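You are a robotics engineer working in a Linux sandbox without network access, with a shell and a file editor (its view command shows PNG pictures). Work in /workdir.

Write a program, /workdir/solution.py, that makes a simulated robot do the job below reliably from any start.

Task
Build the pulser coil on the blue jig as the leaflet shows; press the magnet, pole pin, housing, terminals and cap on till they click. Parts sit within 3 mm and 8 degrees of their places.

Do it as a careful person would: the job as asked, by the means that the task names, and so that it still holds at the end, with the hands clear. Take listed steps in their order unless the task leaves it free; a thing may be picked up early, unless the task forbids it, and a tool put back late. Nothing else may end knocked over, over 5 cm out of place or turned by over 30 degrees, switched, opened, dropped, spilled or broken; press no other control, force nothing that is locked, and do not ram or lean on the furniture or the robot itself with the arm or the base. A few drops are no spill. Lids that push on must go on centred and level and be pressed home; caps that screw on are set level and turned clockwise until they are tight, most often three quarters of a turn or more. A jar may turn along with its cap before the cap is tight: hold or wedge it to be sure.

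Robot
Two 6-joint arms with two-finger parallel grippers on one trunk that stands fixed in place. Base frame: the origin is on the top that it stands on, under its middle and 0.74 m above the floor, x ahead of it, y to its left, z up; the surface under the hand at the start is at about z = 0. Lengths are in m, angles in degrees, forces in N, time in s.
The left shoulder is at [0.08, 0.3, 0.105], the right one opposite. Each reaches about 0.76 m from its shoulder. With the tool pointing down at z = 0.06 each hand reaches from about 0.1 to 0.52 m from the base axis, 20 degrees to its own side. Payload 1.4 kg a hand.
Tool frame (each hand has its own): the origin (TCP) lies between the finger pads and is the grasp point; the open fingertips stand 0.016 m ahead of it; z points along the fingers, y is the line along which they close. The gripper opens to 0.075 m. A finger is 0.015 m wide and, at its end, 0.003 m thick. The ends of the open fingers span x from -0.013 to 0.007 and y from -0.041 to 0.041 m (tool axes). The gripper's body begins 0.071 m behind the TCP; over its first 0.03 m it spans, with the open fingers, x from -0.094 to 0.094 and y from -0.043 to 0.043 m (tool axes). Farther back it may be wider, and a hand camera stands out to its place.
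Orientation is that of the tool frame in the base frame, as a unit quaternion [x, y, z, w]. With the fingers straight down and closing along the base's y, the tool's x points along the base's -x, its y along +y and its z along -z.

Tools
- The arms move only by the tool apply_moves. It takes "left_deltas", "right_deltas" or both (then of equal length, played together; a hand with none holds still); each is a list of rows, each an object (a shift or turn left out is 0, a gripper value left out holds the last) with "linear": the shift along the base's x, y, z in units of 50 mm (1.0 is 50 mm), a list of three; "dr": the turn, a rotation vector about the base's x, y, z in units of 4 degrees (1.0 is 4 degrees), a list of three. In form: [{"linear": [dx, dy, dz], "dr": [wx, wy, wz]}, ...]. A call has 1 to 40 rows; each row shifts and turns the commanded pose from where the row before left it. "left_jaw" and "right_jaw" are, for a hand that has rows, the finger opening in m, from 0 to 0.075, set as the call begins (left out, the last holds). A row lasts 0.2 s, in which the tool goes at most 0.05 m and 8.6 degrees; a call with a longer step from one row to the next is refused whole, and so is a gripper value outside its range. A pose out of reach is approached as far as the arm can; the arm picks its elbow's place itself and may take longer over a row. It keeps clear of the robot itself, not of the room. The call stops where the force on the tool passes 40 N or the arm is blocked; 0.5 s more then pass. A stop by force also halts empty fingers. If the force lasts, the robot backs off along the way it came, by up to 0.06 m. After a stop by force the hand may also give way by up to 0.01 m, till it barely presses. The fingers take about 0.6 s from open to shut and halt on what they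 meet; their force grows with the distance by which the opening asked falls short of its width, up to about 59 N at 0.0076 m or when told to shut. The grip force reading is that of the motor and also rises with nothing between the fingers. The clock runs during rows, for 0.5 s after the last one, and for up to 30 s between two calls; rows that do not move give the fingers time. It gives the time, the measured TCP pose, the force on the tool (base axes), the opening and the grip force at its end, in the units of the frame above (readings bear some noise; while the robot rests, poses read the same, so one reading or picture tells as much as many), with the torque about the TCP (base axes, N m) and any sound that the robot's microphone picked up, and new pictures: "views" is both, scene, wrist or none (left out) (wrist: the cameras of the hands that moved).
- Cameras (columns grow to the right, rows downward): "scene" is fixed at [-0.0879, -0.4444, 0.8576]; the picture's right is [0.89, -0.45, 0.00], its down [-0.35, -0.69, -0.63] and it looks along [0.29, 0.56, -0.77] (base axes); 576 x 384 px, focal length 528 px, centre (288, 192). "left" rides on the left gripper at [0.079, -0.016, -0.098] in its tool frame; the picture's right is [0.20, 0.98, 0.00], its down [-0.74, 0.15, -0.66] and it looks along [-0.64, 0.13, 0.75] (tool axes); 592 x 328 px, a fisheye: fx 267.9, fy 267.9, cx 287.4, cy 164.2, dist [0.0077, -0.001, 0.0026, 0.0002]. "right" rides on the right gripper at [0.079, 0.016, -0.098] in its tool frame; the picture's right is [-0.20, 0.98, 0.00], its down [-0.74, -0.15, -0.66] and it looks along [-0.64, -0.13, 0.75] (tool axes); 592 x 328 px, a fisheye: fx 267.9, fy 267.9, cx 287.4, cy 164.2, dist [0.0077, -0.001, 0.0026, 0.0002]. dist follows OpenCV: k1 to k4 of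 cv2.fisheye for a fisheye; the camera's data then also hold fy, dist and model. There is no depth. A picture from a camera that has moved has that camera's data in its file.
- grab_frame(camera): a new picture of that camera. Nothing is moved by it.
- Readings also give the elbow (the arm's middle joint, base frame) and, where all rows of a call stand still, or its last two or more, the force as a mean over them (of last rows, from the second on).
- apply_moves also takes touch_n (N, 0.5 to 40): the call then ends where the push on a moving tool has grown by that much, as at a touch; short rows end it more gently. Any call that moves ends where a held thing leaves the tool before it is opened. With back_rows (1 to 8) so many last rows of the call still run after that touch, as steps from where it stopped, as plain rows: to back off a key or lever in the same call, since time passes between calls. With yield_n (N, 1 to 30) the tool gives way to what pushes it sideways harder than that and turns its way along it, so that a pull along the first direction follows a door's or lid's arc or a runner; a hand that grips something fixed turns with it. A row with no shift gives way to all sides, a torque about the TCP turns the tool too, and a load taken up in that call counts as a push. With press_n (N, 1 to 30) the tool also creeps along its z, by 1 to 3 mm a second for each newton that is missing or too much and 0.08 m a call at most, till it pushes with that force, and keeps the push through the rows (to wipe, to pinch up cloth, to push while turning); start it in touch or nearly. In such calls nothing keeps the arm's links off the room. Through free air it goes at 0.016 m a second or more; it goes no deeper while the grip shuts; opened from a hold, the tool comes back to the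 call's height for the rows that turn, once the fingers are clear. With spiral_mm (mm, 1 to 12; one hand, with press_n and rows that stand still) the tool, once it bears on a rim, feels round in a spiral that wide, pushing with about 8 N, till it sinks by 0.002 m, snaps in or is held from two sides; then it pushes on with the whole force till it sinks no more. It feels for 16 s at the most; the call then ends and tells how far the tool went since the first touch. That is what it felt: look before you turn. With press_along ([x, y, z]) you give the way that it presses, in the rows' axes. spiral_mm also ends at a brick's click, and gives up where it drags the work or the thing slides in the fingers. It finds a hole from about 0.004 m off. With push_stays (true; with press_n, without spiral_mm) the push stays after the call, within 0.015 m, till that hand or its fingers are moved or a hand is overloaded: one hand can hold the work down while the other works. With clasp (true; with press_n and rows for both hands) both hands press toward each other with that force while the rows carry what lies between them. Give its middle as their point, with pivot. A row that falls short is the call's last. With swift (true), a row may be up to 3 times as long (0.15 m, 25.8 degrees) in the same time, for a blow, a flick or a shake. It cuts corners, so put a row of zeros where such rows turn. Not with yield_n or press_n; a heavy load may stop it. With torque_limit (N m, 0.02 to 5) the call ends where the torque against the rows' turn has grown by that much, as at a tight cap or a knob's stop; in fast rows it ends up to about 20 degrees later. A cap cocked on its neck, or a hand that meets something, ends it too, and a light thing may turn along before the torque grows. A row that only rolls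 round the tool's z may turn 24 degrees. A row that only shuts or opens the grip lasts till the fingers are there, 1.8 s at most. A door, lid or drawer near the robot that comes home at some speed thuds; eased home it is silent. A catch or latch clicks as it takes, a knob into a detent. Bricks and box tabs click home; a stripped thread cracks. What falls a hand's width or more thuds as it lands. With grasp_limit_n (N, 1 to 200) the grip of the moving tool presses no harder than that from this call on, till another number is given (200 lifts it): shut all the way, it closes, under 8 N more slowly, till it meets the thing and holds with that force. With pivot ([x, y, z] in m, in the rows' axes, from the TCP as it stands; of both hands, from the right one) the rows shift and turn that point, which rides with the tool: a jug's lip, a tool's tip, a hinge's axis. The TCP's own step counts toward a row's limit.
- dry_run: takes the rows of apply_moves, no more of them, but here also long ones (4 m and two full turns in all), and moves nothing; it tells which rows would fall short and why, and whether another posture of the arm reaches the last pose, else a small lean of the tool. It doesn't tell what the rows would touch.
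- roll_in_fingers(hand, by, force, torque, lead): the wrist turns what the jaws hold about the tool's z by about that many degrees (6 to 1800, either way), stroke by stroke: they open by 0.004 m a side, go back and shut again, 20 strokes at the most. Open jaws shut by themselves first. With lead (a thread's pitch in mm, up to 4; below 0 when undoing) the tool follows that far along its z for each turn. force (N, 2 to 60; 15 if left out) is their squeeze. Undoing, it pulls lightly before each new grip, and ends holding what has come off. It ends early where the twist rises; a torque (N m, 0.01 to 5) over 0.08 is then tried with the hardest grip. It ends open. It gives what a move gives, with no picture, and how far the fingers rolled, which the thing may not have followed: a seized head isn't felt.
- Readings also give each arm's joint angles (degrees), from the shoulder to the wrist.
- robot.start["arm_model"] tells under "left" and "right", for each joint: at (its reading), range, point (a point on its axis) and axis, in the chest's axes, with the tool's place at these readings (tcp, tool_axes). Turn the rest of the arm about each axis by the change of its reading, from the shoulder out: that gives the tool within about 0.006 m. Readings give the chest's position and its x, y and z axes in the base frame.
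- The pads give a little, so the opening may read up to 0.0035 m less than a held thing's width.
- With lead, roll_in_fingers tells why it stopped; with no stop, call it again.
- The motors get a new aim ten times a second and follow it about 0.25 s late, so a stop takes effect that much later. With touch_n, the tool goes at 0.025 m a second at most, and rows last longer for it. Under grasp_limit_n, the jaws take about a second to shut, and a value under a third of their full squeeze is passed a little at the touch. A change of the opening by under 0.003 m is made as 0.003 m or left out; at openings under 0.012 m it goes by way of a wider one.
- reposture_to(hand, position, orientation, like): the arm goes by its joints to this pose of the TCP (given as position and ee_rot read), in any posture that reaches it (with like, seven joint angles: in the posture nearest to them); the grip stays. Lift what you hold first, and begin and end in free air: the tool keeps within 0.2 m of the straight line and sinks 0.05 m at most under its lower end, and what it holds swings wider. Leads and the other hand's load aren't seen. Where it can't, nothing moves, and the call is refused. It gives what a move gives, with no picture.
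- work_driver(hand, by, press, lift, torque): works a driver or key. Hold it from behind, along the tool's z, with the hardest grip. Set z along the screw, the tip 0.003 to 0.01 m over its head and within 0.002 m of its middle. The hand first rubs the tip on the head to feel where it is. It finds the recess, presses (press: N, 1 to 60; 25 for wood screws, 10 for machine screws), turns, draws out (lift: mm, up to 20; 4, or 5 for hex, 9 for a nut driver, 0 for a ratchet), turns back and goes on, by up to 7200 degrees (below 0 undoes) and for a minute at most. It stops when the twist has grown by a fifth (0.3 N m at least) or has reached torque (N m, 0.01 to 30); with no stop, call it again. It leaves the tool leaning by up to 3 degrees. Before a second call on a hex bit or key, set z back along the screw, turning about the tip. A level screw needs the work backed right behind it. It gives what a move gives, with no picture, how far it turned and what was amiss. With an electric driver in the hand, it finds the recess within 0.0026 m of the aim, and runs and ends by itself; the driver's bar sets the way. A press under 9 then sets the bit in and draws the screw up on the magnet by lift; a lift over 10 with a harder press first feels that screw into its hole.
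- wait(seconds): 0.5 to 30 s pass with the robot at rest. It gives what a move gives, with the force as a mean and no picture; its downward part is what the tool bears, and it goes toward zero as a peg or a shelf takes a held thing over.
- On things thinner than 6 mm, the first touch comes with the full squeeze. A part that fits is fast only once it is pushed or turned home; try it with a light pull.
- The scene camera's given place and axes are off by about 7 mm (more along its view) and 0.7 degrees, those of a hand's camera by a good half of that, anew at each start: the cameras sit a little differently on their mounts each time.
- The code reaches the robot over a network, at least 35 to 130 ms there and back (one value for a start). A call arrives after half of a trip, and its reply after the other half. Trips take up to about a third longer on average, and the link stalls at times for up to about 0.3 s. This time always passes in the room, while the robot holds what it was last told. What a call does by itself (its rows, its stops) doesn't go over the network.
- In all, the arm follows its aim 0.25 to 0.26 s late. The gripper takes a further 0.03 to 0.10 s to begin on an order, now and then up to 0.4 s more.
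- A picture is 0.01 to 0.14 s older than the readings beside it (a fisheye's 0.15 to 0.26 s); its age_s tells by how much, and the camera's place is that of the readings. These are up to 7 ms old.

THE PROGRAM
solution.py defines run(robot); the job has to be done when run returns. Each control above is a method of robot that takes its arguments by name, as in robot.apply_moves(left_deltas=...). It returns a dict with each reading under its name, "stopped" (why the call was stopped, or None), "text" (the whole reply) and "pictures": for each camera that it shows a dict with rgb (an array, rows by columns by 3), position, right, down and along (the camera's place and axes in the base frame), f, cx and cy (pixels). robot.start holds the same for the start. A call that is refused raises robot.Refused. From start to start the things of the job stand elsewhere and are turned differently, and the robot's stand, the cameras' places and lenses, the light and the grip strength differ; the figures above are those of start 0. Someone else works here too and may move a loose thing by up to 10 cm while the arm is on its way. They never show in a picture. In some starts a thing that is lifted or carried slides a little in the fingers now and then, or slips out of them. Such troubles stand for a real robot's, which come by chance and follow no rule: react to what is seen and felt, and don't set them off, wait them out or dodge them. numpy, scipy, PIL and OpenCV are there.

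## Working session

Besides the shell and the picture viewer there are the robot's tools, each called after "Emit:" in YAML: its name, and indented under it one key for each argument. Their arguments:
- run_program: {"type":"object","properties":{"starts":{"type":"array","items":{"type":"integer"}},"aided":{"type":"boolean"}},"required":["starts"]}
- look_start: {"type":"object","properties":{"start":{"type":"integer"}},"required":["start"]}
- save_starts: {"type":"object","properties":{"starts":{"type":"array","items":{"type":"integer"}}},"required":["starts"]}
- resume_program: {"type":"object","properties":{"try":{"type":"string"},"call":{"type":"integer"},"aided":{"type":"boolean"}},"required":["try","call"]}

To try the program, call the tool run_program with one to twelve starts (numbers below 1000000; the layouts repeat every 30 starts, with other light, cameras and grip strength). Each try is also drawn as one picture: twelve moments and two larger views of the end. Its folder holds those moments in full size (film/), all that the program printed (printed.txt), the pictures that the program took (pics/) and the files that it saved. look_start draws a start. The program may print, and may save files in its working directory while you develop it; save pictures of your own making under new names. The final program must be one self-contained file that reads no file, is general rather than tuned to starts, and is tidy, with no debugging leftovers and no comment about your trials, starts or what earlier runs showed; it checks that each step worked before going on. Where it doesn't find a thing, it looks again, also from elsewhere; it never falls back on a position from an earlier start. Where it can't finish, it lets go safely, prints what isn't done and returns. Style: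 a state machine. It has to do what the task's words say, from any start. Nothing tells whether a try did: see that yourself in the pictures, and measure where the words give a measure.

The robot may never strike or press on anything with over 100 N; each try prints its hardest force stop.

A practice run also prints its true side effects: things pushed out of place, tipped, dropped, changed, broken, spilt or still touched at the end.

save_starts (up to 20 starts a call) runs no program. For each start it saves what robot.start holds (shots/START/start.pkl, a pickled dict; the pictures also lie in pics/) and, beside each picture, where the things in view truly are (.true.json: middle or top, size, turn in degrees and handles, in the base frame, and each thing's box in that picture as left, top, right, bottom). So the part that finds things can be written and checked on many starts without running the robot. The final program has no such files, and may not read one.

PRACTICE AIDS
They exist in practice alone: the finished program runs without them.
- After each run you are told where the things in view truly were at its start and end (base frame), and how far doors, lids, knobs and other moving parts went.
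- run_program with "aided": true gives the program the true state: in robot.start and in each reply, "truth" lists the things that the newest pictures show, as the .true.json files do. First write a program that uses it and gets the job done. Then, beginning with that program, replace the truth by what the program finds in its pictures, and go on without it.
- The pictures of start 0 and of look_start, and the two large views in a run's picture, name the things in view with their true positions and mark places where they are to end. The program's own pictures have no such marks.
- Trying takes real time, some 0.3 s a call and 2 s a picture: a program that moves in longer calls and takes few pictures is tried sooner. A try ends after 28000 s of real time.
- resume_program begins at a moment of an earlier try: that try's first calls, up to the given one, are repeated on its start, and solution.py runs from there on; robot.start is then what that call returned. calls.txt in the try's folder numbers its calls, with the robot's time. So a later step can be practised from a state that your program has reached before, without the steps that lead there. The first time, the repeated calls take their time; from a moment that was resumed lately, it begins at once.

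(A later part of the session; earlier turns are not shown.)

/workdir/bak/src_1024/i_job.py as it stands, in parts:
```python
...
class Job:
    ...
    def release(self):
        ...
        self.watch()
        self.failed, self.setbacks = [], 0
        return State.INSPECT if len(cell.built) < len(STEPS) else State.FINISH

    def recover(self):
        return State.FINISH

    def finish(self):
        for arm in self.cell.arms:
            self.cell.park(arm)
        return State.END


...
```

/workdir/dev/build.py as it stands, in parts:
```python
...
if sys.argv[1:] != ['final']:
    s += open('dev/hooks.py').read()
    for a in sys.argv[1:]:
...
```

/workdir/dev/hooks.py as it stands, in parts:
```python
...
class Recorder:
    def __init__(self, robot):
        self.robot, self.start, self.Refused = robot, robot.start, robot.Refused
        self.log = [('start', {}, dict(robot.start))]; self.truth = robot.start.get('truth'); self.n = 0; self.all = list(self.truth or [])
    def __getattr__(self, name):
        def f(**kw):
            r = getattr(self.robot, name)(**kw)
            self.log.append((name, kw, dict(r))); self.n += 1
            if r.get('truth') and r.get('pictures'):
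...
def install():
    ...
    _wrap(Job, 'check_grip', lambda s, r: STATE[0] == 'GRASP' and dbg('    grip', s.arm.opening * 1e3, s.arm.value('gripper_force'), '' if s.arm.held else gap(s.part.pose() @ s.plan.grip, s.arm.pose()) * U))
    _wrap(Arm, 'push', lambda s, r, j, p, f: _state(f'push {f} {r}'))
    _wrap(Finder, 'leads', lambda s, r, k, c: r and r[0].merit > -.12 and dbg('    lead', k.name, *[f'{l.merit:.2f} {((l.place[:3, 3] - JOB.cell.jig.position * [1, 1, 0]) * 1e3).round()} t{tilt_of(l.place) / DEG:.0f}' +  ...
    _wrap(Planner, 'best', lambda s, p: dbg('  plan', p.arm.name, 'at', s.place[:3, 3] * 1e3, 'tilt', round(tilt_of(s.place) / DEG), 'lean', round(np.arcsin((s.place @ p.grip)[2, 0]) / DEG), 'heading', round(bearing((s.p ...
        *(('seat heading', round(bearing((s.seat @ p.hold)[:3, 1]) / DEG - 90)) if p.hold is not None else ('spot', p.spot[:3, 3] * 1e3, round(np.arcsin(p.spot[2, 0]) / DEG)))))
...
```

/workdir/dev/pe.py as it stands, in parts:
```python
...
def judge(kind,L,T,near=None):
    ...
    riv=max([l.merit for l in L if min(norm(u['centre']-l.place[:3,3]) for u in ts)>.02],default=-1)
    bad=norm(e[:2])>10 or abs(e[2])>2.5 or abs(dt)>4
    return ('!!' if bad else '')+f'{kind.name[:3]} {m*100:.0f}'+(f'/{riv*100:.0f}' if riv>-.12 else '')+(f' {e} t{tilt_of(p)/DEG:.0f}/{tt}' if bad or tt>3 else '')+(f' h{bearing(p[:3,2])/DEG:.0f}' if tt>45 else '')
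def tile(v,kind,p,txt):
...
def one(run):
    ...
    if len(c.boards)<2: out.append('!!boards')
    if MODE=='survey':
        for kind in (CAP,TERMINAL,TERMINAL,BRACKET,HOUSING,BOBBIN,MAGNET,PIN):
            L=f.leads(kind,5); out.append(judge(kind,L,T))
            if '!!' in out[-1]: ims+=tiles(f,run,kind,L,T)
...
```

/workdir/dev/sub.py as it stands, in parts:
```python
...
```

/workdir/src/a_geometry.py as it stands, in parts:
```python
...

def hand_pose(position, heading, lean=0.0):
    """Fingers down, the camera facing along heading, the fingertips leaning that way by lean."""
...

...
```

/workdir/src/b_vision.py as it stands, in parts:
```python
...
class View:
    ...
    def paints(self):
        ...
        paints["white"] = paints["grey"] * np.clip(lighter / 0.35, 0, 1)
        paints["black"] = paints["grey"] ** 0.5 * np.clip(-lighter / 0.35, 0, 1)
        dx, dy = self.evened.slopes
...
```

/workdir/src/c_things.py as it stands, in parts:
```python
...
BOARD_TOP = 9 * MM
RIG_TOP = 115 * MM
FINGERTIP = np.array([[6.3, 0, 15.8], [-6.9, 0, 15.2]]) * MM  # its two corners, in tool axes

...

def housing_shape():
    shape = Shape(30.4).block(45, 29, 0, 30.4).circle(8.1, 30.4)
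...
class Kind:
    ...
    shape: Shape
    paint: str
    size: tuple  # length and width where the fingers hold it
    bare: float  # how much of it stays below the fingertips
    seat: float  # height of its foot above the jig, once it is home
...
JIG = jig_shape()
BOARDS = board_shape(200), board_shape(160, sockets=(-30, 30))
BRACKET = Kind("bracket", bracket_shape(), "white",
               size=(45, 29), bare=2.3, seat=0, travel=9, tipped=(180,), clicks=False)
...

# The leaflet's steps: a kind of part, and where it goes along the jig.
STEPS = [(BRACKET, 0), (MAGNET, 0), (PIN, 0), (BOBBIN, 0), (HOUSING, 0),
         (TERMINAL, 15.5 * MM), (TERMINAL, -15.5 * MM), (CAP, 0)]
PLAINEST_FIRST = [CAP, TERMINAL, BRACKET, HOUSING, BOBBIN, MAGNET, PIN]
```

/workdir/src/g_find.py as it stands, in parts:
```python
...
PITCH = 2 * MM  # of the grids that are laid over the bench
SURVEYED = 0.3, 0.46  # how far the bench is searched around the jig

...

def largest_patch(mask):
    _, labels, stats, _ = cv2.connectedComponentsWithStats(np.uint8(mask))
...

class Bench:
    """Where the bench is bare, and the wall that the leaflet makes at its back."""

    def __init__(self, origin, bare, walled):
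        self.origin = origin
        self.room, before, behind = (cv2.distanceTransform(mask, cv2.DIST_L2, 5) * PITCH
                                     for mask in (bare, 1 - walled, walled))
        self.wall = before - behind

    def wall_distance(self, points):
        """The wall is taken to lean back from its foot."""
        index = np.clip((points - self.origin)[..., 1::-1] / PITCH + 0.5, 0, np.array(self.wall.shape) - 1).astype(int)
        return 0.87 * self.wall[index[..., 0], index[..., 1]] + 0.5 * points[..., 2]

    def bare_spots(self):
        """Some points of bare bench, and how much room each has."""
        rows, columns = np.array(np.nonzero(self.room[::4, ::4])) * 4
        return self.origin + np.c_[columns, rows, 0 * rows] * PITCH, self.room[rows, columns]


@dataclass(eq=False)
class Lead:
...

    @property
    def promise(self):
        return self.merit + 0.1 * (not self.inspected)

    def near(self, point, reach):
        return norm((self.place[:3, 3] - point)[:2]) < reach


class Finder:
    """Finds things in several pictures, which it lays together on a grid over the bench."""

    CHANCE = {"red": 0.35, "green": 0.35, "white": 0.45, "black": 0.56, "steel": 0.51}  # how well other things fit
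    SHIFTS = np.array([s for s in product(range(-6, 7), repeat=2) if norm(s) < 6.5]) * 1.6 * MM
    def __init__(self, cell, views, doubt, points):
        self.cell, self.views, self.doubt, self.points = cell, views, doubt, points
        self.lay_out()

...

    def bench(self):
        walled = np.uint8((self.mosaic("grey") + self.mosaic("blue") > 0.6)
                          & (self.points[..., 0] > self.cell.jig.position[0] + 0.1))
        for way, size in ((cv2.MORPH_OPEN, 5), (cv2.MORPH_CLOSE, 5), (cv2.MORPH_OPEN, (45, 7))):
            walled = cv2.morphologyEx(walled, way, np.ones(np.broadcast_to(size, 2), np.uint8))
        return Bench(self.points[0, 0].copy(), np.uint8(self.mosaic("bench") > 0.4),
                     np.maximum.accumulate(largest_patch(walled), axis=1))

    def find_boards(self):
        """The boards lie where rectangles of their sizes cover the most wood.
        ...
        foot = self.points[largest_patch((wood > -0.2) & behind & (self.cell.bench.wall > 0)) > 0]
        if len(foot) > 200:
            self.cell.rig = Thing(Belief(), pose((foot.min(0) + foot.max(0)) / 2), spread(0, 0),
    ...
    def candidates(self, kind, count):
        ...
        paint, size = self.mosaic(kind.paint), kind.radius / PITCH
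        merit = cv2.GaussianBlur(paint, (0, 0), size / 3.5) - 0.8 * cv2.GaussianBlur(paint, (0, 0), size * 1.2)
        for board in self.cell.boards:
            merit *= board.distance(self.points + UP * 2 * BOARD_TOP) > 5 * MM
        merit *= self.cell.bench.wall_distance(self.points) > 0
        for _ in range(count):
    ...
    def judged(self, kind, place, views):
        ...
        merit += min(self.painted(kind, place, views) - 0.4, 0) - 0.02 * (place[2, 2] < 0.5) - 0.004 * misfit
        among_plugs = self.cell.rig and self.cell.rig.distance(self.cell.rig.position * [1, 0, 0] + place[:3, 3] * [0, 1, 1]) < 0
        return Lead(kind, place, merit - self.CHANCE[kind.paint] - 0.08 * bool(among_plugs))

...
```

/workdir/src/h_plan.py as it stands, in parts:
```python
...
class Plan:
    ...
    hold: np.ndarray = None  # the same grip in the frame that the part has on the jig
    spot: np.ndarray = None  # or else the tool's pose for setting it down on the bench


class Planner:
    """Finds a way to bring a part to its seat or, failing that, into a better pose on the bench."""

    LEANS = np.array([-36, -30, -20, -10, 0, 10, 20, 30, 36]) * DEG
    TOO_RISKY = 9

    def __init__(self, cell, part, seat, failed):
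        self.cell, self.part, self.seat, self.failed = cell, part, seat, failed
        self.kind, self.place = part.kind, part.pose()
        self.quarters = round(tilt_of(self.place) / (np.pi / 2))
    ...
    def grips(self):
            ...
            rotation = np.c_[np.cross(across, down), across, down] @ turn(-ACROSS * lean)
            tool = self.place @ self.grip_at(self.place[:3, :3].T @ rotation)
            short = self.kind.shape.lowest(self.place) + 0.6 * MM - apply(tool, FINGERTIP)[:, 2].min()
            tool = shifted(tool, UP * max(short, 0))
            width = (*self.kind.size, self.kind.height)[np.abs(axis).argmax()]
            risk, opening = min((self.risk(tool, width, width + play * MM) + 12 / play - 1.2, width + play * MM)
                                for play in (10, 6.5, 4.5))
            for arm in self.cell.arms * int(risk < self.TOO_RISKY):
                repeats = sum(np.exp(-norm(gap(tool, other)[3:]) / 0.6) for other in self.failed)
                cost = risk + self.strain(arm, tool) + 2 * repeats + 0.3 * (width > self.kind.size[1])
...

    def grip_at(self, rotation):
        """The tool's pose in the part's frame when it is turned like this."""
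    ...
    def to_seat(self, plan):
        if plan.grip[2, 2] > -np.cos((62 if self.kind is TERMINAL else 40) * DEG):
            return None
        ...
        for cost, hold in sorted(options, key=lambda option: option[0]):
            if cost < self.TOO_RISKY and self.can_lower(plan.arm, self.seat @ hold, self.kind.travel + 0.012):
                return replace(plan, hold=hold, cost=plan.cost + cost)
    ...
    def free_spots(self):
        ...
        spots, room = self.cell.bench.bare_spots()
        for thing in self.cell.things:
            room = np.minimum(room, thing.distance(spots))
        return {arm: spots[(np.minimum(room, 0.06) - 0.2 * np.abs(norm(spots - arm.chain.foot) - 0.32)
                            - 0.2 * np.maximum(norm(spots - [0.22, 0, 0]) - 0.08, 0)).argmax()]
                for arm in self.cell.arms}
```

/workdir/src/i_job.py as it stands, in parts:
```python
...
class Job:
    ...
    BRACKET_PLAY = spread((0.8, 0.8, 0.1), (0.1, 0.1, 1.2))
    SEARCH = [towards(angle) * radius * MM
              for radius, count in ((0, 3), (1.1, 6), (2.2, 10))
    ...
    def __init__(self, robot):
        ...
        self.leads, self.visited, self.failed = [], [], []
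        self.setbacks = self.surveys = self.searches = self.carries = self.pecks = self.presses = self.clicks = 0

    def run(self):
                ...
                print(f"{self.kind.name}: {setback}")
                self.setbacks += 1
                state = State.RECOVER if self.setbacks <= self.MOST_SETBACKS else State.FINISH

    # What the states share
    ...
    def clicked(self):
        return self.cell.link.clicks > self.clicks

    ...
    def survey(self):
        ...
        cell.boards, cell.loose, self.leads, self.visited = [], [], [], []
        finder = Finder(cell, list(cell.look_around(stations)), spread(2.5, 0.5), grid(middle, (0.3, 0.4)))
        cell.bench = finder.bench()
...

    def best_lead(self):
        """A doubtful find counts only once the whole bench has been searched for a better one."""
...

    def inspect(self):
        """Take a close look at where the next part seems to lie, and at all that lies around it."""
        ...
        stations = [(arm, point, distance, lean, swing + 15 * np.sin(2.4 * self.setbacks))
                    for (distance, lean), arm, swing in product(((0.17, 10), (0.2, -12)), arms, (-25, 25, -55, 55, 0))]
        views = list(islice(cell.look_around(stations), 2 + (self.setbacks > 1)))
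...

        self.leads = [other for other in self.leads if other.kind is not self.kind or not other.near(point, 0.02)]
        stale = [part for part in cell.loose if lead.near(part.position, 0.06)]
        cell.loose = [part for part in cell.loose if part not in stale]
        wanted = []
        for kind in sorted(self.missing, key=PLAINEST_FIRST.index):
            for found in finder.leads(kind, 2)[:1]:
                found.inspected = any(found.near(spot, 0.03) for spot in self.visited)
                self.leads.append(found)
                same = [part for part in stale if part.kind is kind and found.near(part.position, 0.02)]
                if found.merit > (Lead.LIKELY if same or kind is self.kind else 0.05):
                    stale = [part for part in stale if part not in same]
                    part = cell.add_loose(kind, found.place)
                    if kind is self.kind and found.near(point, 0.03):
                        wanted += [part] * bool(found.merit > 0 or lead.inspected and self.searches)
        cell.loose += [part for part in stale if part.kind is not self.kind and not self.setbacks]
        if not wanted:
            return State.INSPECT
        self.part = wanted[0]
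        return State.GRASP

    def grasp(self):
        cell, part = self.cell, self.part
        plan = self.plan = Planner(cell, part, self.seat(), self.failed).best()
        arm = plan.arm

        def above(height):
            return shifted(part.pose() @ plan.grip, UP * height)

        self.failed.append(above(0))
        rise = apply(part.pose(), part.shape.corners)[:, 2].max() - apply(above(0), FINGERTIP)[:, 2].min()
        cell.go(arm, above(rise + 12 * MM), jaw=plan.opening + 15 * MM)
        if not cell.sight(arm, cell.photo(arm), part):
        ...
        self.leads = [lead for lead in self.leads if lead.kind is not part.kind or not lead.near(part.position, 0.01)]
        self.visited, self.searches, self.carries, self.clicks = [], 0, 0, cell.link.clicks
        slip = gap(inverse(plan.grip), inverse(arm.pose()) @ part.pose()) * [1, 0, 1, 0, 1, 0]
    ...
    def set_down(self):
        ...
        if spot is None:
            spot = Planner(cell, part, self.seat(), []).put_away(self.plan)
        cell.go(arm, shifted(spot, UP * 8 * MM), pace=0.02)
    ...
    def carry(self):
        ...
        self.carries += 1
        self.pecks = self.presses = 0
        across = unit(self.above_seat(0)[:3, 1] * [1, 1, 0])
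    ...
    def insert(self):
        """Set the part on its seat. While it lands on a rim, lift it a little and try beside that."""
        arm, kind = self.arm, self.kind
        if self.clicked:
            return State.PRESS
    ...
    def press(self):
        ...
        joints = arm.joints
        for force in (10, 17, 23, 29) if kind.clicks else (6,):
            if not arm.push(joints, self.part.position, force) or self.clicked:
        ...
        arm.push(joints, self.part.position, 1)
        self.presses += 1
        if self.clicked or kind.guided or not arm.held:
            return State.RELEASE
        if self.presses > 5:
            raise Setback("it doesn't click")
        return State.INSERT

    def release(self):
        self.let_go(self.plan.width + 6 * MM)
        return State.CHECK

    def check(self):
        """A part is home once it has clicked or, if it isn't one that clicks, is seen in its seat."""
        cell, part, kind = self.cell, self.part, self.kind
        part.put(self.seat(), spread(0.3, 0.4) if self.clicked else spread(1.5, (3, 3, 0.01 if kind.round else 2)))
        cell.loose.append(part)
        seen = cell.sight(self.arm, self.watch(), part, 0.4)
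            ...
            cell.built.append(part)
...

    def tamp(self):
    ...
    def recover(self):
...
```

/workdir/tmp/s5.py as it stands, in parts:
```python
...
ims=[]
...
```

View /workdir/tmp/a.png

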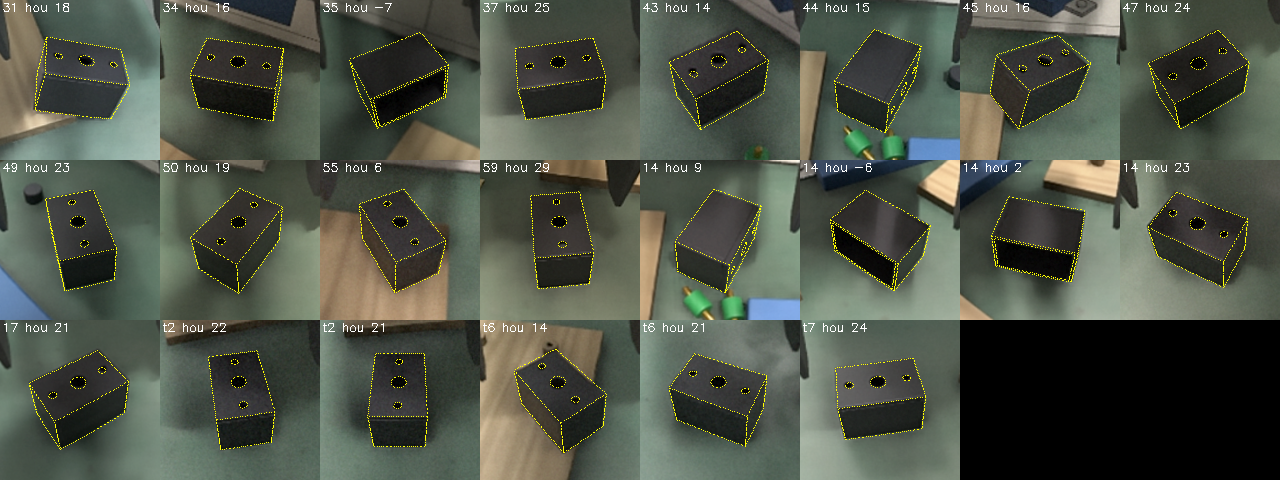

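```bash
cd /workdir && python3 - <<'E'
exec(open('/workdir/dev/sub.py').read())
T='src/c_things.py'
sub(T,'''    paint: str
''','''    paint: str
    chance: float  # how well its outline may fit other things
''')
between(T,'BRACKET = Kind(','# The leaflet','''BRACKET = Kind("bracket", bracket_shape(), "white", chance=0.4,
               size=(45, 29), bare=2.3, seat=0, travel=9, tipped=(180,), clicks=False)
MAGNET = Kind("magnet", Shape(10).drum(14, 0, 10, bevel=0.6), "black", chance=0.54,
              size=14, bare=5.8, seat=7, travel=5)
PIN = Kind("pole pin", pin_shape(), "steel", chance=0.5,
           size=7, bare=9, seat=17, travel=0, tipped=(100,))
BOBBIN = Kind("bobbin", bobbin_shape(), "white", chance=0.45,
              size=22, bare=1.5, seat=20, travel=22, clicks=False)
HOUSING = Kind("housing", housing_shape(), "black", chance=0.46,
               size=(45, 29), bare=15, seat=7, travel=26, tipped=(90, 180))
TERMINAL = Kind("terminal", terminal_shape(), "green", chance=0.35,
                size=11, bare=9.5, seat=30.4, travel=7)
CAP = Kind("cap", Shape(12).drum(14, 0, 12, bevel=0.5).circle(7.4, 0), "red", chance=0.35,
           size=14, bare=4, seat=39, travel=3, tipped=(90, 180))

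''')
sub(T,'def housing_shape','''def pin_shape():
    return Shape(25).drum(14, 0, 3).drum(6.9, 3, 23).drum((6.9, 5.1), 23, 25)


def bobbin_shape():
    return Shape(13).drum(22, 0, 0.8).drum(19.2, 0.8, 12.2).drum(22, 12.2, 13).circle(7.5, 13)


def terminal_shape():
    return Shape(25).drum(11, 7, 18, bevel=0.5).drum((1.9, 3.6), 0, 3).drum(3.6, 3, 8).drum(3.2, 17, 25, bevel=0.4)


def housing_shape''')
G='src/g_find.py'
between(G,'    CHANCE = ','    SHIFTS','')
sub(G,'self.CHANCE[kind.paint]','kind.chance')
sub('src/a_geometry.py','def hand_pose(','''def turned_over(a):
    return a @ np.diag([1, -1, -1, 1])


def hand_pose(''')

P='src/h_plan.py'
between(P,'    TOO_RISKY = 9','        self.kind, self.place','''
    def __init__(self, cell, part, seat, failed=(), setbacks=0):
        self.cell, self.part, self.seat, self.failed = cell, part, seat, failed
        self.too_risky = 9 + 2 * setbacks
''')
sub(P,'if cost < self.TOO_RISKY and','if cost < self.too_risky and')
between(P,'            tool = self.place @ self.grip_at','                repeats =','''            width = (*self.kind.size, self.kind.height)[np.abs(axis).argmax()]
            risk, opening, tool = self.safest(self.place @ self.grip_at(self.place[:3, :3].T @ rotation), width)
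            for arm in self.cell.arms * int(risk < self.too_risky):
''')
sub(P,'    def grip_at(','''    def safest(self, tool, width):
        """Where it is tight, the jaws open less and grip a little off the part's middle."""
        short = self.kind.shape.lowest(self.place) + 0.6 * MM - apply(tool, FINGERTIP)[:, 2].min()
        options = []
        for off in (0, -3, 3):
            aside = shifted(tool, UP * max(short, 0) + np.cross(tool[:3, 1], UP) * off * MM)
            for play in (10, 6.5, 4.5):
                opening, handicap = width + play * MM, 12 / play - 1.2 + abs(off) / 2
                if not options or handicap < min(options)[0] < 100:
                    options.append((self.risk(aside, width, opening) + handicap, opening, aside))
        return min(options)

    def grip_at(''')
sub(P,'''        for thing in self.cell.things:
            room = np''','''        room = np.minimum(room, spots[:, 0] - 0.13)
        for thing in self.cell.things:
            room = np''')
sub(P,'norm(spots - [0.22, 0, 0])','norm(spots - [0.24, 0, 0])')

J='src/i_job.py'
sub(J,' = self.presses = self.clicks = 0',' = self.presses = 0')
sub(J,'self.cell.link.clicks > self.clicks','self.cell.link.clicks > sum(part.kind.clicks for part in self.cell.built)')
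sub(J,'grid(middle, (0.3, 0.4))','grid(middle, SURVEYED)')
between(J,'    def best_lead','    def inspect','''    @property
    def enough(self):
        """A doubtful find counts only once the whole bench has been searched for a better one."""
        return Lead.LIKELY * (1 if self.searches else 0.5)

    def best_lead(self):
        leads = [lead for lead in self.leads if lead.kind is self.kind and lead.promise > self.enough]
        return max(leads, key=lambda lead: lead.promise) if leads and len(self.visited) < 8 else None

''')
sub(J,'product(((0.17, 10), (0.2, -12)), arms, (-25, 25, -55, 55, 0))]','product(self.CLOSE_LOOKS, arms, (-25, 25, -55, 55, 0))]')
sub(J,'    SEARCH = ','    CLOSE_LOOKS = (0.17, 10), (0.2, -12), (0.22, 28)  # distance and lean\n    SEARCH = ')
between(J,'''
        self.leads = [other for other in self.leads if other.kind is not self.kind or not other.near(point''','    def grasp','''        self.leads = [other for other in self.leads if other.kind is not self.kind or not other.near(point, 0.02)]
        older = list(self.leads)
        for found, part in self.take_stock(finder, lead):
            if found.kind is self.kind and found.near(point, 0.03) and found.merit > self.enough:
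                self.part = part
                return State.GRASP if found.merit > 0 or lead.inspected or found is self.best_lead() else State.INSPECT
        self.leads = [other for other in self.leads if other not in older or other.kind is not self.kind
                      or other.merit > min(lead.merit - 0.08, 0)]
        return State.INSPECT

    def take_stock(self, finder, lead):
        """Find anew the parts that lie around a lead. One whose two ends look alike is taken
        not to have turned round."""
        cell, finds = self.cell, []
        stale = [part for part in cell.loose if lead.near(part.position, 0.06)]
        cell.loose = [part for part in cell.loose if part not in stale]
        for kind in sorted(self.missing, key=PLAINEST_FIRST.index):
            leads = finder.leads(kind, 2)
            if found := max(leads, key=lambda each: each.merit + 0.05 * each.near(self.visited[-1], 0.02), default=None):
                if kind in REVERSIBLE and found.place[:3, 2] @ lead.place[:3, 2] < -0.3 and kind is lead.kind:
                    found.place = turned_over(found.place)
                found.inspected = any(found.near(spot, 0.03) for spot in self.visited)
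                self.leads.append(found)
                same = [part for part in stale if part.kind is kind and found.near(part.position, 0.02)]
                if found.merit > (Lead.LIKELY if same or kind is self.kind else 0.05):
                    stale = [part for part in stale if part not in same]
                    finds.append((found, cell.add_loose(kind, found.place)))
        cell.loose += [part for part in stale if part.kind is not self.kind and not self.setbacks]
        return finds

''')
sub(T,'PLAINEST_FIRST = ','REVERSIBLE = [MAGNET, TERMINAL]  # their two ends look alike\nPLAINEST_FIRST = ')
sub(J,'self.seat(), self.failed).best()','self.seat(), self.failed, self.setbacks).best()')
sub(J,'self.visited, self.searches, self.carries, self.clicks = [], 0, 0, cell.link.clicks','self.visited, self.searches, self.carries, self.pecks = [], 0, 0, 0')
sub(J,'self.seat(), []).put_away','self.seat()).put_away')
between(J,'        for force in (10, 17','    def release','''        self.presses += 1
        for force in (10, 17, 23, 29) if kind.clicks else (6,):
            arm.push(joints, part.position, force)
            if self.clicked:
                break
        arm.push(joints, part.position, 1)
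        if self.clicked or not arm.held:
            return State.RELEASE
        if self.plan.steep:
            part.place = turned_over(part.place)
            raise Setback("it doesn't click with this end down")
        if self.presses > 5:
            raise Setback("it doesn't click")
        return State.RELEASE if kind.guided else State.INSERT

''')
sub(J,'''        arm, kind = self.arm, self.kind
        joints = arm.joints''','''        arm, part, kind = self.arm, self.part, self.kind
        joints = arm.joints''')
sub(P,'''for setting it down on the bench
''','''for setting it down on the bench

    @property
    def steep(self):
        """Whether the fingers stand at a steep angle to the part's axis, as on a lying terminal."""
        return self.grip[2, 2] > -np.cos(40 * DEG)
''')
sub(P,'''        if plan.grip[2, 2] > -np.cos((62 if self.kind is TERMINAL else 40) * DEG):''','''        if plan.steep and (self.kind is not TERMINAL or plan.grip[2, 2] > -np.cos(62 * DEG)):''')
between(J,'            self.failed, self.setbacks, self.clicks','    def tamp','''            self.failed, self.setbacks = [], 0
            return State.INSPECT if self.missing else State.FINISH
        if not seated:
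            self.expect_part()
            raise Setback("it doesn't sit right")
        if self.presses < 3:
            return State.TAMP
        self.part = cell.add_loose(kind, turned_over(self.seat()) if kind in REVERSIBLE else self.seat())
        return self.once_more(State.GRASP)

''')
sub(J,'''        self.setbacks += 1
        return State.INSPECT if self.setbacks <= self.MOST_SETBACKS else State.FINISH
''','''        return self.once_more(State.INSPECT)
''')
sub(J,'''                self.setbacks += 1
                state = State.RECOVER if self.setbacks <= self.MOST_SETBACKS else State.FINISH
''','''                state = self.once_more(State.RECOVER)

    def once_more(self, state):
        self.setbacks += 1
        return state if self.setbacks <= self.MOST_SETBACKS else State.FINISH
''')
sub(J,'self.plan.hold is not None and self.carries < 2 else','self.plan.spot is None and self.carries < 2 and not self.pecks else')
H='dev/hooks.py'
sub(H,"            r = getattr(self.robot, name)(**kw)\n            self.log","            if self.n > 800 or time.time() - self.t0 > 2100: raise RuntimeError('dev cap')\n            r = getattr(self.robot, name)(**kw)\n            self.log")
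sub(H,"self.n = 0; self.all","self.n = 0; self.t0 = time.time(); self.all")
sub(H,"_state(f'push {f} {r}')","_state(f'push {f}')")
sub(H,"    _wrap(Planner, 'best'","    _wrap(Finder, 'find_boards', lambda s, r: dbg('    boards', len(s.cell.boards), 'rig', s.cell.rig and ((apply(s.cell.rig.pose(), s.cell.rig.shape.corners[[0, -1]]) - s.cell.jig.position)[:, :2].ravel() * 1e3).round()))\n    _wrap(Planner, 'best'")
sub('dev/pe.py',"    if MODE=='survey':\n","    if MODE=='survey':\n        out.append(str(c.rig and (apply(c.rig.pose(), c.rig.shape.corners[[0, -1]]) - c.jig.position)[:, :2].ravel() * 1e3))\n")
E
python3 dev/build.py aid && time python3 dev/fake.py 011_start33 2>&1 | tail -5; grep "==\|!!!" tmp/dbg.txt | tail -3; time python3 dev/pe.py survey
```

```text
The coil is built.
[326] == RELEASE cap cpu 23
[328] == CHECK cap cpu 23
[329] == FINISH  cpu 23
31 56s [116. 310. 212. 458.] | cap 37/27 | ter 34 | ter 26 | bra 12 | hou 22/4 [ 1. -3. -0.] t19/19 | bob 9/3 | mag 24/-3 | pol 10/2
34 48s [114. 316. 214. 458.] | cap 53/24 | ter 32 | ter 29 | bra 13/-3 [-1.  2. -1.] t9/11 | hou 35 | bob 14/13 | !!mag 1/1 [  -1. -633.    2.] t90/0 | pol 12/-1
35 61s [106. 314. 208. 458.] | cap 50/22 | ter 29 | ter 29 | bra 8/-9 | hou 18/1 [ 4. -3. -1.] t90/90 h58 | !!bob 15/15 [242. 316.  -0.] t0/0 | mag 17/4 | pol 11/-7
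37 48s [114. 316. 218. 458.] | cap 51/29 | ter 37 | ter 30 | bra 15/-5 | hou 37 | bob 6/-5 | mag 29/-3 | pol 10/0
43 51s [114. 312. 212. 458.] | cap 52/38 | ter 36 | ter 31 | bra 11/-10 | hou 31/-11 | bob 15/-3 | mag 22/9 | pol 13/-2
44 55s [120. 306. 216. 458.] | cap 30/28 | ter 22 [3. 1. 0.] t90/91 h-138 | !!ter 8 [2. 7. 8.] t0/91 h32 | bra 17/-10 | hou 21 [ 4.  0. -0.] t91/90 h67 | bob 10/-12 | mag 26/-2 | pol 14/0
45 58s [122. 312. 222. 458.] | cap 51/28 | ter 31 | ter 31 | bra 19/-2 | hou 23/-8 [ 3. -2. -0.] t13/13 | bob 15/-8 | !!mag -2/-2 [ 100. -422.   -0.] t0/0 | pol 12/-1
47 56s [124. 308. 224. 458.] | cap 46/23 | ter 37/-5 | ter 33/10 | bra 23/-3 | !!hou 29/-7 [-11.  -6.   0.] t0/0 | bob 16 | mag 16/-2 | pol 7/0 [5. 1. 0.] t100/100 h87
49 51s [102. 316. 204. 458.] | !!cap 41/27 [ 1.  0. -4.] t0/1 | ter 35 | ter 32 | bra 16 | hou 33/6 | !!bob 16/16 [240. 444.  -0.] t0/0 | mag 27/3 | !!pol -7/-7 [ 236. -207.   -8.] t100/0
50 45s [116. 316. 220. 458.] | cap 52/29 | ter 29 | ter 29 [-1. -1.  0.] t90/91 h0 | bra 18/-6 [-3.  2.  0.] t10/9 | hou 32 | bob 12/-11 | mag 26/3 | pol 10/2
55 51s [120. 316. 224. 458.] | cap 46/31 | ter 28 | ter 26 | bra 8/-3 | hou 20 | bob 16/-3 | mag 23/-6 | !!pol 3/3 [111. 524.   0.] t100/99 h45
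59 49s [106. 318. 212. 458.] | cap 56/28 | ter 34 | ter 32 | bra 21/-6 | hou 38/-9 | bob 20/-1 | mag 27/-6 | !!pol -1/-1 [ 21. 390.   0.] t100/100 h26
14 52s [122. 310. 222. 458.] | !!cap 30/27 [-6.  3.  1.] t90/0 | ter 19 [2. 3. 0.] t90/91 h43 | !!ter 16 [-5. -8.  8.] t0/91 h-160 | bra 17/-5 | hou 19/-12 [ 1.  1. -0.] t90/90 h67 | bob 10 | mag 26/5 | pol 15/1
17 54s [126. 308. 230. 458.] | cap 46/27 | ter 39/-9 | !!ter 39 [-11.   3.  -0.] t0/0 | bra 18/-11 | !!hou 28 [-13.  -4.   0.] t0/0 | bob 13 | mag 23/-6 | pol 10/2 [8. 1. 0.] t100/100 h86
t2 51s [114. 318. 216. 458.] | cap 53/24 | ter 32 | ter 31 | bra 12/-7 | hou 28 | bob 11/-8 | mag 22 | pol 7/-6
t5 56s [104. 314. 206. 458.] | cap 48/23 | ter 26 | ter 21 | bra 2/-3 | hou 6/-12 [ 4. -0. -0.] t90/90 h58 | bob 10/-7 | mag 16/-6 | pol 3/-2
t6 57s [104. 316. 208. 458.] | cap 45/27 | ter 25 | ter 24 | bra 13 | hou 22 | bob 5/-12 | mag 17/-5 | !!pol 4/4 [-89. 315.  -8.] t100/0
t7 51s [110. 312. 212. 458.] | cap 51/27 | ter 32 | ter 32 | bra 16/-5 | hou 35 | bob 7/-8 | mag 26 | pol 8/-0
real	0m21.947s
user	0m23.061s
sys	0m0.316s

real	7m56.366s
user	15m39.019s
sys	0m4.319s
```

View /workdir/tmp/a.png

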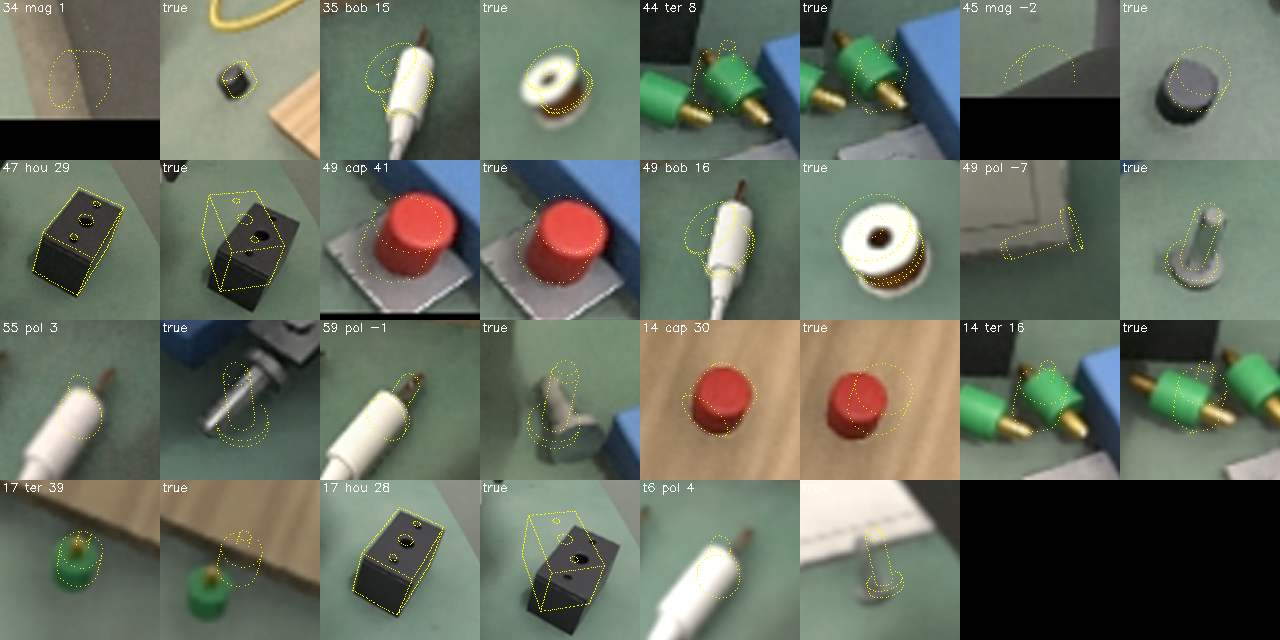

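```bash
cd /workdir && python3 - <<'E'
exec(open('/workdir/dev/sub.py').read())
G='src/g_find.py'
sub(G,'SURVEYED = 0.3, 0.46','SURVEYED = 0.3, 0.4')
between(G,'class Bench:','    def bare_spots','''class Bench:
    """Where the bench is, where it is bare, and the wall that the leaflet makes at its back."""

    def __init__(self, origin, top, bare, walled):
        self.origin, self.top = origin, top > walled
        self.room, before, behind = (cv2.distanceTransform(mask, cv2.DIST_L2, 5) * PITCH
                                     for mask in (bare, 1 - walled, walled))
        self.wall = before - behind

    def index(self, points):
        index = np.clip((points - self.origin)[..., 1::-1] / PITCH + 0.5, 0, np.array(self.wall.shape) - 1).astype(int)
        return index[..., 0], index[..., 1]

    def bears(self, points):
        return self.top[self.index(points)]

    def wall_distance(self, points):
        """The wall is taken to lean back from its foot."""
        return 0.87 * self.wall[self.index(points)] + 0.5 * points[..., 2]

''')
between(G,'    def bench(self):','    def find_boards','''    def bench(self):
        bare, wood, blue, grey = (self.mosaic(paint) for paint in ("bench", "wood", "blue", "grey"))
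        walled = (grey + blue > 0.6) & (self.points[..., 0] > self.cell.jig.position[0] + 0.1)
        walled = largest_patch(opened(closed(opened(walled, 5), 5), (45, 7)))
        return Bench(self.points[0, 0].copy(), closed(opened(bare + wood + blue > 0.4, 7), 45),
                     np.uint8(bare > 0.4), np.maximum.accumulate(walled, axis=1))

''')
sub(G,'def largest_patch','''def opened(mask, size):
    return cv2.morphologyEx(np.uint8(mask), cv2.MORPH_OPEN, np.ones(np.broadcast_to(size, 2), np.uint8))


def closed(mask, size):
    return 1 - opened(np.pad(1 - mask, size, constant_values=1), size)[size:-size, size:-size]


def largest_patch''')
sub(G,'merit *= self.cell.bench.wall_distance(self.points) > 0','merit *= self.cell.bench.bears(self.points)')
between(G,'        if len(foot) > 200:','        self.lay_out()','''        if len(foot) > 150:
            self.cell.rig = Thing(Belief(), pose(foot.min(0) - RIG.corners.min(0)), spread(0, 0), RIG)
''')
sub('src/c_things.py','RIG_TOP = 115 * MM\n','')
sub('src/c_things.py','BOARDS = ','RIG = Shape(pitch=50).block(105, 400, 0, 115)\nBOARDS = ')
between(G,'        among_plugs =','        return Lead','        among_plugs = self.cell.rig and abs(place[1, 3] - self.cell.rig.position[1]) < RIG.corners[:, 1].max()\n')
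sub('dev/pe.py',"    return ('!!' if bad else '')+","    rank=[f'{i}:{l.merit*100:.0f}' for i,l in enumerate(L) if min(norm(u['centre']-l.place[:3,3]) for u in ts)<.02]\n    return (f'!!{rank}' if bad else '')+")
sub('dev/pe.py','norm(e[:2])>10','norm(e[:2])>18')
E
time python3 dev/pe.py survey 014_start{34,35,44,45,49,55,59} 015_start{5,6,14}
```

```text
34 47s [114. 316. 219. 716.] | cap 53 | ter 32 | ter 29 | bra 13/-3 [-1.  2. -1.] t9/11 | hou 35 | bob 14/-11 | !![]mag -2/-2 [  90. -634.   -0.] t0/0 | pol 12/-5
35 56s [106. 314. 211. 714.] | cap 50 | ter 29 | ter 29 | bra 8/-3 | hou 18 [ 4. -3. -1.] t90/90 h58 | bob 4/-12 | mag 17/-9 | pol 11/-3
44 56s [120. 306. 225. 706.] | cap 31 | ter 22 [3. 1. 0.] t90/91 h-138 | !!['0:8']ter 8 [2. 7. 8.] t0/91 h-30 | bra 17 | hou 21 [ 4.  0. -0.] t91/90 h67 | bob 10/-12 | mag 26/3 | pol 14/-2
45 57s [122. 312. 227. 712.] | cap 51 | ter 31 | ter 31 | bra 19/-10 | hou 23/-8 [ 3. -2. -0.] t13/13 | bob 17/-10 | !![]mag -6/-6 [ 74. 179.  -0.] t0/0 | pol 12/-1
49 50s [104. 316. 209. 716.] | !!['0:41']cap 41 [ 1.  0. -4.] t0/1 | ter 35 | ter 32 | bra 16/-6 | hou 33/-12 | bob 12 | mag 27/-9 | pol 10/-7
55 51s [120. 316. 225. 716.] | cap 46 | ter 28 | ter 26 | bra 8/-3 | hou 20/-5 | bob 16/-11 | mag 23/-3 | pol -2/-7 [2. 0. 0.] t100/99 h-174
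59 49s [106. 318. 211. 718.] | cap 56 | ter 34 | ter 32 | bra 21/-1 | hou 38 | bob 20/6 | mag 27/-6 | !!['8:-18']pol -2/-2 [140. 140.   0.] t100/100 h-99
t5 56s [106. 314. 211. 714.] | cap 48 | ter 26 | ter 21 | bra 2/-4 | hou 6 [ 4. -0. -0.] t90/90 h58 | bob 11/-10 | mag 16/-1 | pol 3/-8
t6 56s [106. 316. 211. 716.] | cap 45 | ter 25 | ter 24 | bra 13/-11 | hou 22 | bob 5 | mag 17/-2 | pol 1/-3
14 54s [122. 310. 227. 710.] | !!['0:30']cap 30 [-6.  3.  1.] t90/0 | ter 19 [2. 3. 0.] t90/91 h43 | !!['0:16']ter 16 [-5. -8.  8.] t0/91 h-78 | bra 17/-5 | hou 19 [ 1.  1. -0.] t90/90 h67 | bob 10 | mag 26/-11 | pol 15/-3
real	4m34.783s
user	8m45.587s
sys	0m2.214s
```

```bash
cd /workdir && cat > tmp/p3.py <<'E'
exec(open('/workdir/dev/pe.py').read())
ims=[]; cr=[]
for run,kind in (('014_start45',MAGNET),('014_start34',MAGNET),('014_start59',PIN)):
    V,S,c,f=surveyed(run); T=[t for t in truths(S) if t['name']==NAMES[kind.name]]
    print(run,[t['centre']*1e3 for t in T],[p*1e3 for p in f.candidates(kind,8)])
    W=sum(w for _,w in f.seen)
    rgb=sum(cv2.remap(v.rgb,p,None,1)*w[...,None] for v,(p,w) in zip(f.views,f.seen))/(W[...,None]+1e-3)
    a=np.uint8(255*(rgb[...,::-1]/255)**.7); m=f.mosaic(kind.paint); b=np.uint8(np.dstack([m,m,np.maximum(m,.3*~c.bench.top)]).clip(0,1)*255)
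    for t in T: cv2.circle(b,tuple(int(x) for x in c.bench.index(t['centre'])[::-1]),12,(0,255,0))
    ims+=[np.ascontiguousarray(x.transpose(1,0,2)[::-1,::-1]) for x in (a,b)]
    print([round(float(v.sees(T[0]['centre'][None])[1][0]),2) for v in S])
sheet(ims[::2]+ims[1::2],3)
E
python3 tmp/p3.py
```

```text
014_start45 [array([59., 85.,  5.])] [array([140., 263.,   0.]), array([142., 271.,   0.]), array([136., 255.,   0.]), array([ 160., -347.,    0.]), array([148., 277.,   0.]), array([350., 101.,   0.]), array([356., 117.,   9.]), array([146., 285.,   0.])]
[1.26, 0.0, 0.0, 0.0, 0.0, 0.0, 0.51, 0.0, 0.0, 0.0]
014_start34 [array([151., 219.,   5.])] [array([ 11., -51.,   0.]), array([ 399., -177.,    0.]), array([ 405., -209.,    0.]), array([15., 47.,  0.]), array([ 423., -175.,    0.]), array([ 271., -399.,    0.]), array([37., 23.,  0.]), array([ 249., -403.,    0.])]
[0.0, 0.0, 0.0, 0.0, 0.0, 0.0, 0.18, 0.0, 0.0, 0.0]
014_start59 [array([393.,  80.,   5.])] [array([204.,  57.,   0.]), array([ 392., -181.,    9.]), array([ 390., -123.,    9.]), array([ 526., -195.,    0.]), array([524., 227.,   0.]), array([470., -83.,   0.]), array([204.,  71.,   0.]), array([382., 343.,   0.])]
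[0.0, 0.77, 1.9, 1.02, 0.0, 0.24, 0.43, 0.73, 0.37, 0.0]
```

View /workdir/tmp/a.png

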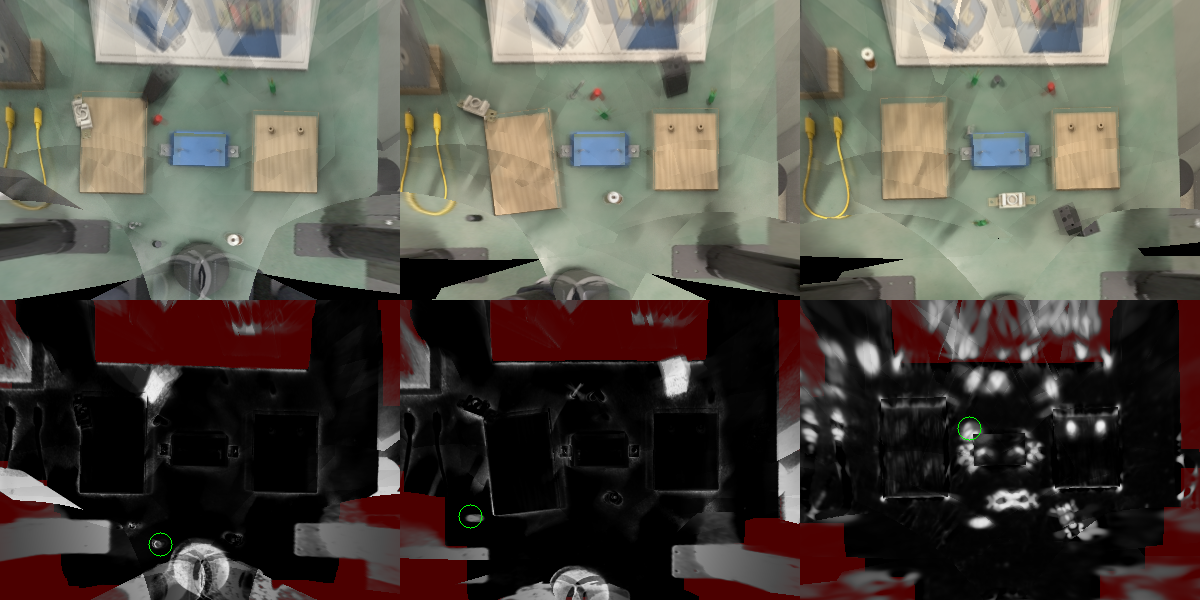

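```bash
cd /workdir && python3 - <<'E'
exec(open('/workdir/dev/sub.py').read())
G='src/g_find.py'
sub(G,'''        merit = cv2.GaussianBlur(paint, (0, 0), size / 3.5)''','''        paint -= cv2.morphologyEx(paint, cv2.MORPH_OPEN, cv2.getStructuringElement(cv2.MORPH_ELLIPSE, (int(3 * size) | 1,) * 2))
        merit = cv2.GaussianBlur(paint, (0, 0), size / 3.5)''')
sub('src/b_vision.py','paints["grey"] ** 0.5 * np.clip(-lighter / 0.35, 0, 1)','paints["grey"] ** 0.5 * np.clip(0.7 * paints["grey"] - lighter / 0.35, 0, 1)')
E
time python3 dev/pe.py survey 014_start{34,45} 015_start{2,5} && python3 dev/build.py
```

```text
34 46s [114. 316. 219. 716.] | cap 53 | ter 32 | ter 29 | bra 13/-3 [-1.  2. -1.] t9/11 | hou 35/-11 | bob 14/2 | !![]mag 10/10 [-150. -208.   -0.] t0/0 | !![]pol -5/-5 [ 72. 157.  -8.] t100/0
45 57s [122. 312. 227. 712.] | cap 51 | ter 31 | ter 31 | bra 19/-10 | hou 23/-10 [ 3. -2. -0.] t13/13 | bob 17/-10 | mag 27/-6 | pol 12/-1
t2 54s [114. 318. 219. 718.] | cap 53 | ter 32 | ter 31 | bra 12/-4 | hou 28 | bob 11 | mag 22/-9 | pol 7/-8
t5 54s [106. 314. 211. 714.] | cap 48 | ter 26 | ter 21 | bra 2/-4 | hou 12 [10. -5. -0.] t90/90 h58 | bob 11/-10 | mag 16/1 | pol 3/-8
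real	1m51.580s
user	3m29.075s
sys	0m1.180s
```

Emit:
run_program:
  starts: [65,74,66,61,64,71,79,80,85,88,89,75]
  aided: true

```text
start 65: the program ran to its end; ended at 1050 s after 630 calls; force stops 0; side effects: pc pole is still touched; picture: runs/017_start65/film.png
truly, at the start (base frame, m): coil bracket middle [0.465, 0.106, 0.006], turned 106.0 degrees; wound bobbin middle [0.157, 0.047, 0.007], turned 34.0 degrees; round magnet middle [0.434, 0.12, 0.005], turned -178.0 degrees; pole pin middle [0.436, 0.198, 0.013], turned -163.0 degrees; coil housing middle [0.45, -0.181, 0.015], turned 147.0 degrees; green terminal middle [0.231, -0.273, 0.013], turned 120.0 degrees; green terminal middle [0.241, -0.335, 0.013], turned -28.0 degrees; red pole cap middle [0.437, -0.069, 0.006], turned 12.0 degrees; yellow plug middle [0.401, 0.288, 0.007], turned -90.0 degrees; white plug middle [0.401, 0.352, 0.007], turned -90.0 degrees; yellow plug middle [0.401, 0.232, 0.007], turned -90.0 degrees; short parts board middle [0.352, -0.262, 0.009], turned -92.0 degrees; white plug middle [0.401, 0.408, 0.007], turned -90.0 degrees; yellow lead middle [0.285, 0.26, 0.003]; white lead middle [0.285, 0.38, 0.003]; green plug middle [0.401, 0.47, 0.006], turned -90.0 degrees
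truly, at the end (base frame, m): coil bracket middle [0.34, -0.089, 0.022], turned 90.0 degrees; wound bobbin middle [0.157, 0.047, 0.007], turned 34.0 degrees; round magnet middle [0.34, -0.09, 0.028], turned 136.0 degrees; pole pin middle [0.336, -0.089, 0.046], turned 86.0 degrees; coil housing middle [0.45, -0.181, 0.015], turned 147.0 degrees; green terminal middle [0.231, -0.273, 0.013], turned 120.0 degrees; green terminal middle [0.241, -0.335, 0.013], turned -28.0 degrees; red pole cap middle [0.437, -0.069, 0.006], turned 12.0 degrees; white lead middle [0.285, 0.38, 0.003]; yellow lead middle [0.285, 0.26, 0.003]; long parts board middle [0.317, 0.071, 0.005], turned -79.0 degrees; white plug middle [0.401, 0.352, 0.007], turned -90.0 degrees; short parts board middle [0.352, -0.262, 0.009], turned -92.0 degrees; yellow plug middle [0.401, 0.288, 0.007], turned -90.0 degrees; white plug middle [0.401, 0.408, 0.007], turned -90.0 degrees; yellow plug middle [0.401, 0.232, 0.007], turned -90.0 degrees
pole pin: it doesn't click
pole pin: it doesn't click
pole pin: it doesn't click
, line 730, in call
    reply = getattr(self.robot, control)(**arguments)
  File "solution.py", line 1961, in f
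    if self.n > 800 or time.time() - self.t0 > 2100: raise RuntimeError('dev cap')
                                                     ^^^^^^^^^^^^^^^^^^^^^^^^^^^^^
RuntimeError: dev cap

start 74: the simulator could not run this start; take another

start 66: the simulator could not run this start; take another

start 61: the simulator could not run this start; take another

start 64: the simulator could not run this start; take another

start 71: the simulator could not run this start; take another

start 79: the simulator could not run this start; take another

start 80: the simulator could not run this start; take another

start 85: the simulator could not run this start; take another

start 88: the simulator could not run this start; take another

start 89: the program did not end by itself; ended at 60 s after 63 calls; force stops 0; side effects: none; picture: runs/017_start89/film.png
truly, at the start (base frame, m): coil bracket middle [0.241, -0.012, 0.006], turned 91.0 degrees; wound bobbin middle [0.531, 0.266, 0.007], turned -115.0 degrees; round magnet middle [0.482, 0.013, 0.005], turned 142.0 degrees; pole pin middle [0.383, 0.069, 0.005], turned -94.0 degrees; coil housing middle [0.195, -0.126, 0.015], turned 19.0 degrees; green terminal middle [0.478, 0.058, 0.013], turned 46.0 degrees; green terminal middle [0.196, 0.05, 0.013], turned -46.0 degrees; red pole cap middle [0.463, -0.093, 0.006], turned 2.0 degrees; yellow plug middle [0.401, 0.332, 0.007], turned -90.0 degrees; yellow plug middle [0.401, 0.388, 0.007], turned -90.0 degrees; long parts board middle [0.35, 0.18, 0.005], turned -90.0 degrees; yellow lead middle [0.285, 0.36, 0.003]; short parts board middle [0.34, -0.16, 0.009], turned -90.0 degrees; white plug middle [0.401, 0.452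, 0.007], turned -90.0 degrees; white plug middle [0.401, 0.508, 0.007], turned -90.0 degrees; white lead middle [0.285, 0.48, 0.003]
truly, at the end (base frame, m): coil bracket middle [0.241, -0.012, 0.006], turned 91.0 degrees; wound bobbin middle [0.531, 0.266, 0.007], turned -115.0 degrees; round magnet middle [0.482, 0.013, 0.005], turned 142.0 degrees; pole pin middle [0.383, 0.069, 0.005], turned -94.0 degrees; coil housing middle [0.195, -0.126, 0.015], turned 19.0 degrees; green terminal middle [0.478, 0.058, 0.013], turned 46.0 degrees; green terminal middle [0.196, 0.05, 0.013], turned -46.0 degrees; red pole cap middle [0.463, -0.093, 0.006], turned 2.0 degrees; yellow lead middle [0.285, 0.36, 0.003]; yellow plug middle [0.401, 0.332, 0.007], turned -90.0 degrees; yellow plug middle [0.401, 0.388, 0.007], turned -90.0 degrees; white lead middle [0.285, 0.48, 0.003]; short parts board middle [0.34, -0.16, 0.009], turned -90.0 degrees; white plug middle [0.401, 0.452, 0.007], turned -90.0 degrees; long parts board middle [0.35, 0.18, 0.005], turned -90.0 degrees; white plug middle [0.401, 0.508, 0.007], turned -90.0 degrees

start 75: the simulator could not run this start; take another
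```

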